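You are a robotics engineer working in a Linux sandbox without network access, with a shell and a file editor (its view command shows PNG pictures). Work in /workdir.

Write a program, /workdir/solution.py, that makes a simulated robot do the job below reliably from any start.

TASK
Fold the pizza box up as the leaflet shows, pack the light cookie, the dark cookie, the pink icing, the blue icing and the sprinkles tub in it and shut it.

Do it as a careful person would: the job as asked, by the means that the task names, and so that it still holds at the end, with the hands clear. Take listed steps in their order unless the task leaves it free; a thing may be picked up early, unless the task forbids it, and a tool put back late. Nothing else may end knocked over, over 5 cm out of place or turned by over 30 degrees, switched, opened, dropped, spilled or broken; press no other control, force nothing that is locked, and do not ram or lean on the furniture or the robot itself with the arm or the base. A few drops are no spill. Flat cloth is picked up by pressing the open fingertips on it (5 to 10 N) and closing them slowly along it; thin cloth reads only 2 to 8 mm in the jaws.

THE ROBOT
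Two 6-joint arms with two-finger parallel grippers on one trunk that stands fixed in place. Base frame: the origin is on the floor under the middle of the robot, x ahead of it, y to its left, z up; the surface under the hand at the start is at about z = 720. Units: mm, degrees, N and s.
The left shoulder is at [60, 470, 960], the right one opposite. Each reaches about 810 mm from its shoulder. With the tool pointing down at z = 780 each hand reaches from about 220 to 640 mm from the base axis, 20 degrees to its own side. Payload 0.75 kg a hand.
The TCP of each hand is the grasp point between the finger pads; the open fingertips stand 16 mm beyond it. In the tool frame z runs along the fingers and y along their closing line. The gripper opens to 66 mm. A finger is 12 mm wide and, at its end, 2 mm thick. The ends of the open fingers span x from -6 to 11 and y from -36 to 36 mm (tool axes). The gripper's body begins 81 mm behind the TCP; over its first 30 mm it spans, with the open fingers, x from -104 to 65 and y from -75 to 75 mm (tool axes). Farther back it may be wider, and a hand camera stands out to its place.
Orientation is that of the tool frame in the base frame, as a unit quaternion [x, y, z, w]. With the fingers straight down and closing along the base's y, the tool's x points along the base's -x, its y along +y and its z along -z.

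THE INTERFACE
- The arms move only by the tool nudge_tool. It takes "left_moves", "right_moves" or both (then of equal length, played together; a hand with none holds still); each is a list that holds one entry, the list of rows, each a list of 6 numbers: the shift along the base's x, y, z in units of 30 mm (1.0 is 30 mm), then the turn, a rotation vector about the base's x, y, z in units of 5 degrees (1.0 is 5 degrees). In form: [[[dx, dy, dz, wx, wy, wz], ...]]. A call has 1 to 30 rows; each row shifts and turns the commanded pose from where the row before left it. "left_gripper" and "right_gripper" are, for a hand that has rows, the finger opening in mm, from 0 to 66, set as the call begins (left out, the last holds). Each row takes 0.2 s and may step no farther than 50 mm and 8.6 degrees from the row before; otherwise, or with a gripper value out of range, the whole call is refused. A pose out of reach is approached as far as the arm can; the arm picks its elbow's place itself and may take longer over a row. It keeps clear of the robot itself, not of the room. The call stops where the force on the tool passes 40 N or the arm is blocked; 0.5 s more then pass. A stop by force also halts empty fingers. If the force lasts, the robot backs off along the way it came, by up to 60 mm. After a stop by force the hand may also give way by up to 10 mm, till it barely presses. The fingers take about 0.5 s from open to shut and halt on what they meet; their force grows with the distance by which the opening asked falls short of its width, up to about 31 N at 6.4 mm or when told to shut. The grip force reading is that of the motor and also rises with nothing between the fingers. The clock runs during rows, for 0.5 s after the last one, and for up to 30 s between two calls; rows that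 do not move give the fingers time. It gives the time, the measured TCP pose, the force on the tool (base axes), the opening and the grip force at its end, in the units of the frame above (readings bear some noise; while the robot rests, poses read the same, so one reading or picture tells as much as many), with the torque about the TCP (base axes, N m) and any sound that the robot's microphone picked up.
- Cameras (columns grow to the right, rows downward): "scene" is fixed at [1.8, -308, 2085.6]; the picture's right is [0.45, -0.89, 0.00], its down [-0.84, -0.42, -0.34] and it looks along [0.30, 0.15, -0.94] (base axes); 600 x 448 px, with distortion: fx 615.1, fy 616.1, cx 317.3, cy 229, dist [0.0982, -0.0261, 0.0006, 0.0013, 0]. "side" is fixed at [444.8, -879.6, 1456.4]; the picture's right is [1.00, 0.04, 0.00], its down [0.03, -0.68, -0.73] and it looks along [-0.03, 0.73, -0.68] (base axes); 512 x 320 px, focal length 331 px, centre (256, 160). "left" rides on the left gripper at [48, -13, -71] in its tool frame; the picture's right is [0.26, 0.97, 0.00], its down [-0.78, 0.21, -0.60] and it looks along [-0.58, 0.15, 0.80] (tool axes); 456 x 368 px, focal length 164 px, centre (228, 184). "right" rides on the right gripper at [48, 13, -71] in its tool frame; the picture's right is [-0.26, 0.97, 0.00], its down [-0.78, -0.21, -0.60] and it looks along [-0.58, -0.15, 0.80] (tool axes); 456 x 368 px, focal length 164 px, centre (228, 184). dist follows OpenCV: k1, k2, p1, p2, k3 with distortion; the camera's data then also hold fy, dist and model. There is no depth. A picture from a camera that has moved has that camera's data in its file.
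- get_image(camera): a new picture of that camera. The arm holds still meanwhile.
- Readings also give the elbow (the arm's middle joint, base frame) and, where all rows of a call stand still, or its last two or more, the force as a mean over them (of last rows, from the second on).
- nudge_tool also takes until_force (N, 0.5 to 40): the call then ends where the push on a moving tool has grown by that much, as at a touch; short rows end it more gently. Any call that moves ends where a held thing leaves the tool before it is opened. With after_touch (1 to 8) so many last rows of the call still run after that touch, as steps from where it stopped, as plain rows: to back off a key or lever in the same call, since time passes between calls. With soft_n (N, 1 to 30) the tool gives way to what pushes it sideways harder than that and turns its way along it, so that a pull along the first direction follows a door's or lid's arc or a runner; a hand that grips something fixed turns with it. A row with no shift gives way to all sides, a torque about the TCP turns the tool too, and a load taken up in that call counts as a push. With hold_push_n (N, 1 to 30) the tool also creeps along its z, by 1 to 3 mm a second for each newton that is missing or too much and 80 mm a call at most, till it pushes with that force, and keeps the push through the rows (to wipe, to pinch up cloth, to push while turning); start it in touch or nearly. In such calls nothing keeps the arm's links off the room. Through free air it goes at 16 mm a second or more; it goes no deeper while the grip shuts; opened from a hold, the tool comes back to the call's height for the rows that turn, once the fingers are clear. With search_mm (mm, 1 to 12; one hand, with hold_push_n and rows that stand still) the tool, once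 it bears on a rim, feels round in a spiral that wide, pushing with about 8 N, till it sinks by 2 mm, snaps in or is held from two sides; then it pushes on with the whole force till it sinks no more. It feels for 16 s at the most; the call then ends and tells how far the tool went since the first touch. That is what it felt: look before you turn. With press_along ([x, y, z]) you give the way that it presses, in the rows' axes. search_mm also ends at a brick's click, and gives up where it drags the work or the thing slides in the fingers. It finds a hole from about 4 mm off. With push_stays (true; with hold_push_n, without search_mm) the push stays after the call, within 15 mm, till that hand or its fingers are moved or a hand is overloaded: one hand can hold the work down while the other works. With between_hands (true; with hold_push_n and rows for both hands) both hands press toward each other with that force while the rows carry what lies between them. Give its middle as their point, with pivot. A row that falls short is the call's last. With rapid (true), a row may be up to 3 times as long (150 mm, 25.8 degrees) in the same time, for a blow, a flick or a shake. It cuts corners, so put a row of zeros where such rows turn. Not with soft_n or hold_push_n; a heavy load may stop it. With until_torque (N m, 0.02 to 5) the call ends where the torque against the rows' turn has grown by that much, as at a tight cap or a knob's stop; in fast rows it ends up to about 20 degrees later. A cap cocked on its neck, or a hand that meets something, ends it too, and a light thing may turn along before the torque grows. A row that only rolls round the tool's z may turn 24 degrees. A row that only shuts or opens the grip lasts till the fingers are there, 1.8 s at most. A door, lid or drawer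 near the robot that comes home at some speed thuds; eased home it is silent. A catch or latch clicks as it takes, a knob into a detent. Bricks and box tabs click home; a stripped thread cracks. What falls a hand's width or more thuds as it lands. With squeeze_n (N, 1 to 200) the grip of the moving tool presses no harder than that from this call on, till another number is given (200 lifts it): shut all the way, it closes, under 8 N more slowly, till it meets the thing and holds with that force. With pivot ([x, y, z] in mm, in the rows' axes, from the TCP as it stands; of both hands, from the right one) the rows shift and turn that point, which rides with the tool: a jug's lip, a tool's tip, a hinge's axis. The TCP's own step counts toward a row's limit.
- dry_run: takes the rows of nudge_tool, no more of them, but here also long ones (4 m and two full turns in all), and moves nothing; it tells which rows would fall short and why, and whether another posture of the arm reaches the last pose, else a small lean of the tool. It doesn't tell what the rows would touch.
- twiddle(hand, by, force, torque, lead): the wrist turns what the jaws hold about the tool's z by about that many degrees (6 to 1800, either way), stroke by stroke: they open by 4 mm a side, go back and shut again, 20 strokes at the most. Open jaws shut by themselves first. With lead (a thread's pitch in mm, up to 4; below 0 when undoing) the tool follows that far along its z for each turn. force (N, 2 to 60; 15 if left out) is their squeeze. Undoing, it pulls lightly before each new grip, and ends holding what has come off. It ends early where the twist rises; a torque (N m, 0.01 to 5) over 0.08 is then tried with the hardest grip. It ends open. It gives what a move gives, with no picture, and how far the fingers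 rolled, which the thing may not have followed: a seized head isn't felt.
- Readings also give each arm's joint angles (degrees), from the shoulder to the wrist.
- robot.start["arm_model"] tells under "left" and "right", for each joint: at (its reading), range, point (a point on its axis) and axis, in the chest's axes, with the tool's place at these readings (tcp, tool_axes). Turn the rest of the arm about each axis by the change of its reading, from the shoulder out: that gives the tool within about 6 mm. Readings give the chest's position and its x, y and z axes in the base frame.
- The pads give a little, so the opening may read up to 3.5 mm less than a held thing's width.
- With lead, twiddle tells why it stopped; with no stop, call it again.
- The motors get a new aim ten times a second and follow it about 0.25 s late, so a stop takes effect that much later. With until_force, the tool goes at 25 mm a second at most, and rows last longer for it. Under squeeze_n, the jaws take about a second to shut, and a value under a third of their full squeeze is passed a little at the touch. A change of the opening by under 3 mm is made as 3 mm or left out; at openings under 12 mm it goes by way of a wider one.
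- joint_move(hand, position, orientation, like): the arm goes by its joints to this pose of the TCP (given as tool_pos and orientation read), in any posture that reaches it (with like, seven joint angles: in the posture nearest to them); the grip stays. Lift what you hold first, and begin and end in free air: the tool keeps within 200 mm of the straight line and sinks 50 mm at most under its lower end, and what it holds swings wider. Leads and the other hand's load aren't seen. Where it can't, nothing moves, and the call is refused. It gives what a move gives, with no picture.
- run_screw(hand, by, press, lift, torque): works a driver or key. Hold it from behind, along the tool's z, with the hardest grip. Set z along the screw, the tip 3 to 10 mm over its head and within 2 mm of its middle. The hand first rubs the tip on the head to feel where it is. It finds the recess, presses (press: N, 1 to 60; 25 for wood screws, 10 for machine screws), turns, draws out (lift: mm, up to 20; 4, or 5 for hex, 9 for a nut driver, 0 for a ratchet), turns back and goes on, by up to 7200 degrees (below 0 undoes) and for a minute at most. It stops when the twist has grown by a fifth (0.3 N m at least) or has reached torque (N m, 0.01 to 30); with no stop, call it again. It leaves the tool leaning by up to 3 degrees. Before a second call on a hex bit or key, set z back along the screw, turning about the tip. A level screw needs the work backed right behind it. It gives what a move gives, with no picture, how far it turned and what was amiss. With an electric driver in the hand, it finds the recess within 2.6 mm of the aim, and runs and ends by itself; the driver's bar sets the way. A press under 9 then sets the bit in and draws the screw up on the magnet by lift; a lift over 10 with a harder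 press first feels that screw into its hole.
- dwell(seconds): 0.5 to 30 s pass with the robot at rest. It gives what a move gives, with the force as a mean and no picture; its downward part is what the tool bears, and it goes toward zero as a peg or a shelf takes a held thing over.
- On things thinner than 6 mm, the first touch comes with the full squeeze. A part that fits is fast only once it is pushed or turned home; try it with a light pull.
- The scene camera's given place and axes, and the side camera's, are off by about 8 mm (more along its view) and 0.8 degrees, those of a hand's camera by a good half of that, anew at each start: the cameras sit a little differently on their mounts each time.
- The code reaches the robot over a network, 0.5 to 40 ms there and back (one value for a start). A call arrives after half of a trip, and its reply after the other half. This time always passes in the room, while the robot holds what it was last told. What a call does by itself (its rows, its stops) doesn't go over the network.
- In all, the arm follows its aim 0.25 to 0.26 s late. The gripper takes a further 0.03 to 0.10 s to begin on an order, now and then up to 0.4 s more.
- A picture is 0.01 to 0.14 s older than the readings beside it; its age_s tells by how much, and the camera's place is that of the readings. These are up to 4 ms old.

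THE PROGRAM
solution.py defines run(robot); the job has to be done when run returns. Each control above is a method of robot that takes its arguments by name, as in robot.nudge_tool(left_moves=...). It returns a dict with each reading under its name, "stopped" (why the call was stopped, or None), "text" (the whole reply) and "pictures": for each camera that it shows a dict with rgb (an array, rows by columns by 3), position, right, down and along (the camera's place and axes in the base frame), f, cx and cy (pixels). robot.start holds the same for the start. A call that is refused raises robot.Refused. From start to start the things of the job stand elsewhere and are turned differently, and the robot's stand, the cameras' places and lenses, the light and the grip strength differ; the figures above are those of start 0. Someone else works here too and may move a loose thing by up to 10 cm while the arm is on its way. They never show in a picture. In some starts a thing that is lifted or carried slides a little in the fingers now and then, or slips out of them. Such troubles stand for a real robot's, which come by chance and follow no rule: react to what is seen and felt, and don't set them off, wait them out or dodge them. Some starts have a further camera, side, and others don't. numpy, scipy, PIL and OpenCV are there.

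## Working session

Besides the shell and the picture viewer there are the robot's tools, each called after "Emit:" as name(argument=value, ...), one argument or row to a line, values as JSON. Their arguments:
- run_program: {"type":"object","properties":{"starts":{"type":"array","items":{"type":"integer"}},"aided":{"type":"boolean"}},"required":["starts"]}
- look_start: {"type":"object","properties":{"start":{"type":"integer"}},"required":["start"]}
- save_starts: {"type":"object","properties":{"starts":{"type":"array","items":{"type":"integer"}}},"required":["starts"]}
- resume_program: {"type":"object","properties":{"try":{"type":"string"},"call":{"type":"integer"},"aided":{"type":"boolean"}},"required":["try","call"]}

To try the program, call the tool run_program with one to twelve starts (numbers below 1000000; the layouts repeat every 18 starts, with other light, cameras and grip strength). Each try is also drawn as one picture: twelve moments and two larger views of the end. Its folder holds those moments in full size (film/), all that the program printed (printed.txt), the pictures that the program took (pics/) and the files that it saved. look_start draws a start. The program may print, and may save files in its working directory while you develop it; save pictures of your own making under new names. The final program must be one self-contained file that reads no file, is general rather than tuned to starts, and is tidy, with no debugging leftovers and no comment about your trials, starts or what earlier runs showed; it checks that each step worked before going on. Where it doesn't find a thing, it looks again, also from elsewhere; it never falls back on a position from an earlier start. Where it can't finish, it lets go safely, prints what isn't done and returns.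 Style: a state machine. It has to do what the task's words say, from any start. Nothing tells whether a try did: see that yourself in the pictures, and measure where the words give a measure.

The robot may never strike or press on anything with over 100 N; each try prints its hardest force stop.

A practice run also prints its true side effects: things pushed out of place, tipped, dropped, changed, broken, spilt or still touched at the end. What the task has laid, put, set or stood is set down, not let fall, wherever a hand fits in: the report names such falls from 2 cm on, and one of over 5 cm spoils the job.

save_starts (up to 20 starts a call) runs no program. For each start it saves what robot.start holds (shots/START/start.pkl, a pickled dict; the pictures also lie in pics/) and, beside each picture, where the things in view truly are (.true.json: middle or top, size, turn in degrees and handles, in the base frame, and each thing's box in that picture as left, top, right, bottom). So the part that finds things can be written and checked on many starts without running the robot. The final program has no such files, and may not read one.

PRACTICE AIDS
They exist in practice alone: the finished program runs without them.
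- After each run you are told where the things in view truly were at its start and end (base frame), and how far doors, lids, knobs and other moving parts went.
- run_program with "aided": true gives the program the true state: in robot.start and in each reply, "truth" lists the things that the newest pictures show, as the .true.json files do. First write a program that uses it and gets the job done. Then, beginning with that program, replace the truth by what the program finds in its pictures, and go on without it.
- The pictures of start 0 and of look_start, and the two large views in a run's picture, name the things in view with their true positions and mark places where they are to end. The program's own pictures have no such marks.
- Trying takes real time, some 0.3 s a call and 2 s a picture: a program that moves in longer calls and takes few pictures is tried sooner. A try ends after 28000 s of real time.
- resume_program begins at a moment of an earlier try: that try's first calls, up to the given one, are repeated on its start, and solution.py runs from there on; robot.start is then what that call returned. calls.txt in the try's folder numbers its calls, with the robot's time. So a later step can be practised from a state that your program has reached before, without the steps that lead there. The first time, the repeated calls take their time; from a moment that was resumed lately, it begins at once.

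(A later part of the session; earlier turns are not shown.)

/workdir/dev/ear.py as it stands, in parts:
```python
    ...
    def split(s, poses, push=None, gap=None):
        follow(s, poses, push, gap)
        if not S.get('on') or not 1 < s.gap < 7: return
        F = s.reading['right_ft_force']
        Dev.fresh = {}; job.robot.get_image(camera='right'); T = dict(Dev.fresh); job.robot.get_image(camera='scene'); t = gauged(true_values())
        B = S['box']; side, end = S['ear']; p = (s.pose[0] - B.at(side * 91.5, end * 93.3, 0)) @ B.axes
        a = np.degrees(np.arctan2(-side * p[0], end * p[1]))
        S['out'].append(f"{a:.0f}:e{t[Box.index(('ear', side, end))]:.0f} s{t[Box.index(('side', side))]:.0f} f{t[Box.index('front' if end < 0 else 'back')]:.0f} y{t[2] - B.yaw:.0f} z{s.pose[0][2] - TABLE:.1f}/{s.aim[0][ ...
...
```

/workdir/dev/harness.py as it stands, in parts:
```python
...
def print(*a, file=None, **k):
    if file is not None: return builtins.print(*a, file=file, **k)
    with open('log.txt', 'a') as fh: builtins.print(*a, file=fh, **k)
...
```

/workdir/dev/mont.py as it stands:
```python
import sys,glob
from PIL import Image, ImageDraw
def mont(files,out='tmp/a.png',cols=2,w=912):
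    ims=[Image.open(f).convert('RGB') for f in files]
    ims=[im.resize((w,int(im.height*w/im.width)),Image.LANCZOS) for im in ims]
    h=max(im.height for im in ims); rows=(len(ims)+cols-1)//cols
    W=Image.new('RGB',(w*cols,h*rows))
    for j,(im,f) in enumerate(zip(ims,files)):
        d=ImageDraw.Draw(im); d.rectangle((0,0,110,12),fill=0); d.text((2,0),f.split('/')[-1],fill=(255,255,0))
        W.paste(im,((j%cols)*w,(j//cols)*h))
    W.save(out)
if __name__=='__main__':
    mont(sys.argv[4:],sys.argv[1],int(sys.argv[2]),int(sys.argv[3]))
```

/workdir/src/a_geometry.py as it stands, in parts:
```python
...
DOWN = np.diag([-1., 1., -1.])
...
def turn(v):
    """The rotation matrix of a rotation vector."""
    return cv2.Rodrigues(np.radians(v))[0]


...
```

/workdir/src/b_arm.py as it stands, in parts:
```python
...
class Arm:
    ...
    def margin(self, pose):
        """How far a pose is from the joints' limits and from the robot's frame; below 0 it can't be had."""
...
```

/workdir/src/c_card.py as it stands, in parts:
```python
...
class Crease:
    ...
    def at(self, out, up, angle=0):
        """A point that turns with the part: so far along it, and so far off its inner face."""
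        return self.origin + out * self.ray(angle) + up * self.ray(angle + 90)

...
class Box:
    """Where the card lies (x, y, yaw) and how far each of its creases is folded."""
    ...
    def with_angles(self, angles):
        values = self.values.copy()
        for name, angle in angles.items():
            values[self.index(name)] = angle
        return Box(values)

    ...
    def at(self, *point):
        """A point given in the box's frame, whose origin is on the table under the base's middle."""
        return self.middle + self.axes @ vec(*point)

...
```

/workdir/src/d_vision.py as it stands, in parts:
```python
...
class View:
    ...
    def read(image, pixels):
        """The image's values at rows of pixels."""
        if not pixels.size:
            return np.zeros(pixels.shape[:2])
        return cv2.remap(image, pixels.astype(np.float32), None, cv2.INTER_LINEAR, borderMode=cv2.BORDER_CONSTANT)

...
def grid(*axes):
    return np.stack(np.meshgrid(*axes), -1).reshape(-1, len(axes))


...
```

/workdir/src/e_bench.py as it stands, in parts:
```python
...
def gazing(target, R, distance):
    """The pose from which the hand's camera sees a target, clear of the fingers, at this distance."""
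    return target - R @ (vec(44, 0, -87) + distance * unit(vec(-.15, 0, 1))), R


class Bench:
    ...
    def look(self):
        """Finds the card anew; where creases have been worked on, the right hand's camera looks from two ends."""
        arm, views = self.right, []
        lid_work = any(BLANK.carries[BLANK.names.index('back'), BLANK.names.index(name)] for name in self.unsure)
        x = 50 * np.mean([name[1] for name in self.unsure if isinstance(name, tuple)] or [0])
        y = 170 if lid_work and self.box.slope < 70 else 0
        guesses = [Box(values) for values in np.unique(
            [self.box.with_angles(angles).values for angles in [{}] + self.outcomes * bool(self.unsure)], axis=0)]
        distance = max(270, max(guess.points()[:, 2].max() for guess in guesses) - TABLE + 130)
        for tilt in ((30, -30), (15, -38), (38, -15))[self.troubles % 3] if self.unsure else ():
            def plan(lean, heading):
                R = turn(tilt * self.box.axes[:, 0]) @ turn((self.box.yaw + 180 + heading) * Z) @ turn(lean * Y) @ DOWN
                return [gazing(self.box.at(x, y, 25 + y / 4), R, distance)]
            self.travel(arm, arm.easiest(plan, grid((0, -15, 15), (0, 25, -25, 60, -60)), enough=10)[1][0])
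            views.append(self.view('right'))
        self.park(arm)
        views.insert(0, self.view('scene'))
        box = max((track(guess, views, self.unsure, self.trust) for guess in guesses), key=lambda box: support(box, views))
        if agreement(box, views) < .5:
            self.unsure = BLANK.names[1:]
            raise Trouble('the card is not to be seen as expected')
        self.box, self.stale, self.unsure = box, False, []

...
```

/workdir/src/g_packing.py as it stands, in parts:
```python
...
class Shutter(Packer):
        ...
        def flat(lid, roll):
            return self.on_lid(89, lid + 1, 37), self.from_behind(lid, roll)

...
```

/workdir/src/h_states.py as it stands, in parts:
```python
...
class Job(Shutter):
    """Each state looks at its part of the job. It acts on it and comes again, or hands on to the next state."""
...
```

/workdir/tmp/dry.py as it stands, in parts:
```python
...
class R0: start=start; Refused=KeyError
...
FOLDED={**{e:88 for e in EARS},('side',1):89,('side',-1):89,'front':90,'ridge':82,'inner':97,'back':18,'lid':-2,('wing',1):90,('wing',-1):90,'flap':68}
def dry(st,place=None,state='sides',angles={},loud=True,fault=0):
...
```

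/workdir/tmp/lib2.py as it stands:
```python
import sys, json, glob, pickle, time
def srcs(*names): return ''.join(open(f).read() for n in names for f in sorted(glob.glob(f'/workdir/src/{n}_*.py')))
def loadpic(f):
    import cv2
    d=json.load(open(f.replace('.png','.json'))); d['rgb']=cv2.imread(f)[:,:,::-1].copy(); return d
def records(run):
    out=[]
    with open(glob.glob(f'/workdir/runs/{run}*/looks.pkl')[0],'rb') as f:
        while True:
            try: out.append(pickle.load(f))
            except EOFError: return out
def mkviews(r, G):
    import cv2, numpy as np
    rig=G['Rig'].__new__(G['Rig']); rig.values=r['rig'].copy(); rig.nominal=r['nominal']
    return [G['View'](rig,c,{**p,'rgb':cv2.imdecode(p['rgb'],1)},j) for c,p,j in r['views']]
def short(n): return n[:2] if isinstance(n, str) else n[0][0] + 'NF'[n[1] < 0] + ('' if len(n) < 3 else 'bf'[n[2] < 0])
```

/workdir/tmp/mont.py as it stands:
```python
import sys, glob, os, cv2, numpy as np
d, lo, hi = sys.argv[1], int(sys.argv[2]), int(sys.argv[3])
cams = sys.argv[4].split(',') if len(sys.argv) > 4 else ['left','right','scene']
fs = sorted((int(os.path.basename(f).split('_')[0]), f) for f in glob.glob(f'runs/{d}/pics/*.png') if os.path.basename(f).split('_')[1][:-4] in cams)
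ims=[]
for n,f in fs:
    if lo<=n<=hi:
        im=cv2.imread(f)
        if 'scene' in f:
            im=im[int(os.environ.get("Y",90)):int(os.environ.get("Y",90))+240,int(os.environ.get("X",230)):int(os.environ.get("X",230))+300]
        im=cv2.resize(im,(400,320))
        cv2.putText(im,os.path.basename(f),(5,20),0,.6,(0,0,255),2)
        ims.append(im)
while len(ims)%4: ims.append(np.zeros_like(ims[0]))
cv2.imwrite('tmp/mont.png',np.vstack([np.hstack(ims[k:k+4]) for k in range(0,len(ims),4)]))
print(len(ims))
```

```bash
cd /workdir; cp keep/solution_127.py solution.py; cat runs/132_start224/log.txt runs/132_start224/printed.txt | cut -c1-220
```

```text
restored 129_start224 113.5 sides
   moved [ 9  1 -1] err [-0.1  0.5  0.1] fl=68(+2) eNf=-0(+89) eFf=-0(+89)
   things lie[ 3 -1  0]T28 dae[1 0 0] pie[2 1 0] ble[0 1 0] spe[0 1 0]
1167s#91 pack light cookie
1167s#91 take_thing left light cookie
   sight [ 0.9 -0.  -2.4] T 28
   sight [ 0.7 -3.3  8.8] T 28
   sight [ 0.5  0.1 -1.7] T 28
   sight [ 1.6 -3.2  7.9] T 28
      z 24.0 e [ 1.6 -2.1  0.1] Fz 6.2
      z 19.0 e [ 1.7 -2.3  1.4] Fz 5.5
      z 15.0 e [ 1.3 -2.8  0.6] Fz 6.6
      z 11.0 e [ 0.3 -2.4  0.2] Fz 5.3
      z 7.0 e [ 0.7 -2.4 -0. ] Fz 6.4
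      z 1.0 e [ 1.7 -3.6  4.8] Fz 16.6
   took tilt 26 gap 50.0 off [-6.3  1.3] z 12.0
      z 7.8 e [-0.2 -3.   1.9] Fz 7.4
   moved [-9 -1  1] err [-0.3  0.8  0.2] eNf=-0(+89) eFf=-0(+89)
   things li[33 30]e[1 1 0] dae[1 0 0] pie[1 1 0] ble[0 0 0] spe[0 1 0]
1218s#139 pack dark cookie
1218s#139 take_thing left dark cookie
   sight [1.2 2.3 0. ] T 0
   sight [1.2 2.3 0. ] T 0
      z 24.0 e [-2.   2.4 -1.4] Fz 4.8
      z 19.0 e [-2.   2.4 -2. ] Fz 4.5
      z 15.0 e [-2.7  3.4 -2.2] Fz 4.6
      z 11.0 e [-1.3  1.2 -1. ] Fz 4.6
      z 7.0 e [-1.3  1.3 -0.9] Fz 5.2
      z 1.0 e [ 0.1 -0.8  3. ] Fz 12.5
   took tilt 0 gap 53.2 off [-2.1  3.4] z 10.0
1248s#167 STOP 11 (left hand): the held thing left the tool; the commanded pose is now the
packing: the left hand has lost its hold
   moved [ 0 -1  0] err [-0.   1.2 -0.1] fl=68(-0) eNf=-0(+89) eFf=-0(+89)
   things li[34 30]e[1 1 0] dae[ 0  2 -8]T18 pie[1 1 0] ble[0 0 0] spe[0 1 0]
1259s#179 pack dark cookie
1259s#179 take_thing left dark cookie
   sight [0.8 3.4 5.1] T 18
   sight [0.8 0.6 6.8] T 18
   sight [0.8 0.3 7.4] T 18
      z 20.0 e [-3.1  2.5 -2.3] Fz 3.9
      z 15.0 e [-3.2  2.6 -2.5] Fz 5.1
      z 11.0 e [-2.5  1.9 -1.3] Fz 12.8
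      z 7.0 e [-0.9 -0.6  2.6] Fz 15.3
      z 3.0 e [ 1.2 -3.6  7. ] Fz 15.8
   took tilt 0 gap 66.1 off [ 2.7 -2.8] z 10.0
packing: a finger has met something on its way to the dark cookie
   moved [ 2 -8  0] err [-0.4  1.4 -0.1] fl=68(-1) eNf=-0(+89) eFf=-0(+89)
   things li[33 30]e[1 1 0] dae[ 1  1 -8]T18 pie[1 1 0] ble[0 1 0] spe[0 0 0]
1293s#212 pack dark cookie
1293s#212 take_thing left dark cookie
   sight [ 2.6  2.4 -7.4] T 18
   sight [ 1.5  1.5 -7.2] T 18
      z 20.0 e [-1.1  0.5 -0.7] Fz 4.2
      z 15.0 e [-1.2  0.6 -1.4] Fz 5.2
      z 11.0 e [-2.   2.  -1.4] Fz 5.7
      z 7.0 e [ 0.8 -1.8  2.9] Fz 13.0
      z 3.0 e [ 2.5 -4.6  6.4] Fz 13.5
      z -3.0 e [ 3.4 -6.2 11.9] Fz 19.9
   took tilt 0 gap 52.1 off [3.4 0.1] z 16.1
      z 14.9 e [-0.9  0.5 -0.5] Fz 5.5
   moved [-2 -3  1] err [-0.   0.9  0.2] eNf=-0(+89) eFf=-0(+89)
   things li[32 30]e[1 1 0] da[ 44 -36]e[1 1 0] pie[1 1 0] ble[1 2 0] spe[0 1 0]
1334s#248 pack pink icing
1334s#248 take_thing left pink icing
   sight [1.7 1.6 0.5] T 0
   sight [0.7 1.6 0.5] T 0
   sight [-0.3  1.6  0.5] T 0
      z 24.0 e [ 0.8 -2.3 -0.5] Fz 6.3
      z 19.0 e [ 0.8 -1.8 -0.2] Fz 7.4
      z 15.0 e [ 0.7 -1.9 -0.5] Fz 5.9
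      z 11.0 e [ 1.2 -2.6  0.3] Fz 6.8
      z 7.0 e [ 0.7 -1.7 -0.2] Fz 7.0
      z 1.0 e [ 3.  -4.3  5.3] Fz 16.8
   took tilt 35 gap 40.6 off [2.2 3.4] z 12.0
      z 8.3 e [ 1.7 -0.5  2.9] Fz 8.1
   moved [ 0 -1  0] err [-0.1  0.9  0.3] eNf=-0(+89) eFf=-0(+89)
   things li[33 30]e[0 1 0] da[ 43 -36]e[1 1 0] pi[-49  59]e[0 0 0] ble[0 2 0] spe[1 1 0]
1380s#289 pack blue icing
1380s#289 take_thing left blue icing
   sight [0.1 1.5 0.5] T 0
   sight [1.1 1.5 0.5] T 0
      z 24.0 e [ 0.9 -1.5 -0.2] Fz 5.0
      z 19.0 e [ 1.1 -1.4 -0.1] Fz 5.9
      z 15.0 e [ 1.3 -1.5 -0.4] Fz 6.2
      z 11.0 e [ 1.6 -1.9 -1.1] Fz 6.6
      z 7.0 e [ 1.7 -1.9 -0.6] Fz 6.2
      z 1.0 e [ 3.4 -4.   5.8] Fz 18.7
   took tilt 26 gap 41.3 off [0.1 1.8] z 13.2
      z 8.8 e [ 1.4 -3.   3.3] Fz 8.0
   moved [ 1 -3  0] err [-0.4  1.4  0.1] eNf=-0(+89) eFf=-0(+89)
   things li[32 30]e[1 1 0] da[ 44 -37]e[1 1 0] pi[-50  59]e[1 1 0] bl[-31   7]e[1 0 0] spe[0 0 0]
1422s#327 pack sprinkles tub
1422s#327 take_thing left sprinkles tub
   sight [0.3 0.9 0.5] T 0
   sight [-0.7  0.9  0.5] T 0
      z 24.0 e [ 0.3 -2.2  0.2] Fz 4.3
      z 19.0 e [ 0.5 -2.   0.3] Fz 5.3
      z 15.0 e [ 0.4 -2.1  1. ] Fz 4.7
      z 11.0 e [-0.1 -1.3 -1.4] Fz 5.3
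      z 7.0 e [-0.2 -1.3 -0.8] Fz 5.8
      z 1.0 e [ 1.7 -2.5  4.4] Fz 10.4
   took tilt 14 gap 40.9 off [5.8 2.6] z 9.8
      z 7.4 e [ 2.3 -0.9  1.9] Fz 6.7
   moved [ 1 -1  0] err [-0.4  1.5 -0. ] eNf=-0(+89) eFf=-0(+89)
   things li[33 30]e[1 1 0] da[ 44 -37]e[1 1 0] pi[-50  59]e[0 1 0] bl[-32   6]e[1 1 0] sp[-50 -41]e[0 0 0]
1464s#365 end done cpu 42
```

```bash
cd /workdir; cat > tmp/lk.py <<'E'
exec(open('/workdir/tmp/dry.py').read().split("if __name__")[0])
J=W['job']=Job(R0)
arm=J.right
for place in ((370,-150,183),(373,-151,183),(360,-150,180),(380,-140,186),(370,-217,183),(365,-30,183),(405,-325,162),(412,-385,187),(402,-205,187)):
  for dist,y in ((270,0),(345,0),(270,170),(345,170)):
    J.box=Box.flat(*place).with_angles(FOLDED); out=[]
    for tilt in (30,-30,15,-38,38,-15,22,-22):
        def plan(lean, heading):
            R = turn(tilt * J.box.axes[:, 0]) @ turn((J.box.yaw + 180 + heading) * Z) @ turn(lean * Y) @ DOWN
            return gazing(J.box.at(0, y, 25 + y / 4), R, dist)
        out.append(round(max(arm.margin(plan(*s)) for s in grid((0,-15,15),(0,25,-25,60,-60)))))
    print(place,dist,y,out)
E
python3 tmp/lk.py; X=230 Y=90 python3 tmp/mont.py 132_start224 170 250 scene,left
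```

```text
(370, -150, 183) 270 0 [34, 49, 51, 52, 22, 52, 43, 51]
(370, -150, 183) 345 0 [21, 54, 43, 52, 3, 51, 33, 55]
(370, -150, 183) 270 170 [44, 50, 55, 47, 38, 54, 50, 51]
(370, -150, 183) 345 170 [31, 43, 42, 44, 24, 43, 37, 45]
(373, -151, 183) 270 0 [34, 49, 50, 51, 22, 51, 43, 50]
(373, -151, 183) 345 0 [21, 54, 43, 53, 3, 51, 33, 55]
(373, -151, 183) 270 170 [44, 49, 55, 46, 38, 54, 51, 51]
(373, -151, 183) 345 170 [31, 44, 42, 44, 24, 43, 37, 45]
(360, -150, 180) 270 0 [33, 52, 48, 51, 20, 51, 44, 49]
(360, -150, 180) 345 0 [20, 51, 41, 48, 0, 53, 33, 55]
(360, -150, 180) 270 170 [43, 51, 55, 49, 36, 53, 49, 53]
(360, -150, 180) 345 170 [29, 37, 40, 35, 23, 43, 36, 39]
(380, -140, 186) 270 0 [32, 46, 48, 48, 20, 52, 41, 47]
(380, -140, 186) 345 0 [20, 55, 42, 55, -1, 49, 33, 54]
(380, -140, 186) 270 170 [45, 51, 55, 51, 38, 54, 51, 52]
(380, -140, 186) 345 170 [32, 46, 43, 44, 25, 48, 38, 45]
(370, -217, 183) 270 0 [42, 53, 53, 55, 33, 55, 51, 52]
(370, -217, 183) 345 0 [30, 52, 46, 50, 20, 50, 39, 55]
(370, -217, 183) 270 170 [49, 48, 52, 48, 43, 49, 53, 49]
(370, -217, 183) 345 170 [35, 42, 42, 39, 30, 42, 40, 41]
(365, -30, 183) 270 0 [-99, 43, 31, 42, -99, 44, 18, 46]
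(365, -30, 183) 345 0 [-99, 51, 29, 48, -99, 50, -99, 54]
(365, -30, 183) 270 170 [34, 52, 50, 53, 24, 55, 43, 53]
(365, -30, 183) 345 170 [20, 53, 37, 50, 8, 54, 30, 51]
(405, -325, 162) 270 0 [43, 55, 54, 53, 33, 52, 52, 52]
(405, -325, 162) 345 0 [30, 47, 46, 45, 20, 51, 39, 53]
(405, -325, 162) 270 170 [47, 45, 46, 42, 42, 50, 48, 48]
(405, -325, 162) 345 170 [33, 31, 35, 34, 28, 35, 37, 33]
(412, -385, 187) 270 0 [55, 48, 51, 52, 52, 54, 55, 52]
(412, -385, 187) 345 0 [45, 49, 52, 47, 39, 51, 51, 51]
(412, -385, 187) 270 170 [51, 44, 54, 37, 53, 54, 52, 51]
(412, -385, 187) 345 170 [46, 31, 52, 25, 45, 43, 46, 38]
(402, -205, 187) 270 0 [41, 50, 53, 52, 32, 52, 49, 50]
(402, -205, 187) 345 0 [29, 53, 46, 52, 19, 52, 39, 54]
(402, -205, 187) 270 170 [51, 55, 55, 52, 45, 54, 55, 54]
(402, -205, 187) 345 170 [38, 45, 47, 41, 32, 49, 43, 48]Traceback (most recent call last):
  File "/workdir/tmp/mont.py", line 15, in <module>
    cv2.imwrite('tmp/mont.png',np.vstack([np.hstack(ims[k:k+4]) for k in range(0,len(ims),4)]))
                               ~~~~~~~~~^^^^^^^^^^^^^^^^^^^^^^^^^^^^^^^^^^^^^^^^^^^^^^^^^^^^^^
    return _nx.concatenate(arrs, 0, dtype=dtype, casting=casting)
           ~~~~~~~~~~~~~~~^^^^^^^^^^^^^^^^^^^^^^^^^^^^^^^^^^^^^^^
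ValueError: need at least one array to concatenate
```

```bash
cd /workdir; sed -i 's/((30, -30), (15, -38), (38, -15))/((30, -30), (15, -38), (34, -15))/' src/e_bench.py; cat src/*.py > solution.py; python3 -c "import solution; print('ok')"; python3 -m pyflakes solution.py 2>&1 | head; cp solution.py keep/solution_133.py; cp -r src keep/src_133; sed -n '/^GRIP_HEIGHT/,/^# ---.*shutting/p' solution.py | sed -n 1,40p
```

```text
ok
python3.13: No module named pyflakes
GRIP_HEIGHT = 5         # of the fingertips over the floor on which a thing stands


def rising(way):
    """The step along a direction that gains a millimetre of height."""
    return way / way[2]


class Packer(Folder):
    """Finds the five things and sets them in the box, with whichever hand reaches."""

    def __init__(self, robot):
        super().__init__(robot)
        self.places, self.overhead, self.taken_at = {}, None, {}
        self.lifted, self.fallen, self.askew, self.missed_along = None, False, False, np.zeros(3)

    def in_box(self, point, inset):
        return abs((point - self.box.middle) @ self.box.axes)[:2].max() < 80 - inset

    def in_tray(self, point):
        """How far inside the tray's rim a point is."""
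        return cv2.pointPolygonTest(self.tray, tuple(point[:2]), True)

    def on_floor(self, point):
        """The point of the box's floor, the tray or the table that is under this one."""
        return vec(*point[:2], TABLE + (BOX_FLOOR if self.in_box(point, -10) else TRAY_FLOOR * (self.in_tray(point) > 0)))

    def find_things(self):
        """Finds the things in a view of the scene; for what that doesn't show, the hands' cameras look too."""
        view = self.view('scene')
        self.tray, self.overhead = find_tray(view), view.eye
        seen = {thing: find_thing(view, thing, *WORKTOP) for thing in THINGS}
        piled = self.pile(seen) if seen.get(self.lifted) is not None else {}
        for arm, target in ((self.left, vec(*self.tray.mean(0), TABLE)), (self.right, self.box.middle),
                            (self.left, vec(300, 100, TABLE)), (self.right, vec(330, -330, TABLE))):
            missing = [thing for thing in THINGS if seen[thing] is None and thing not in piled]
            if not missing:
                break
            with suppress(Unreachable):
                self.travel(arm, arm.easiest(
```

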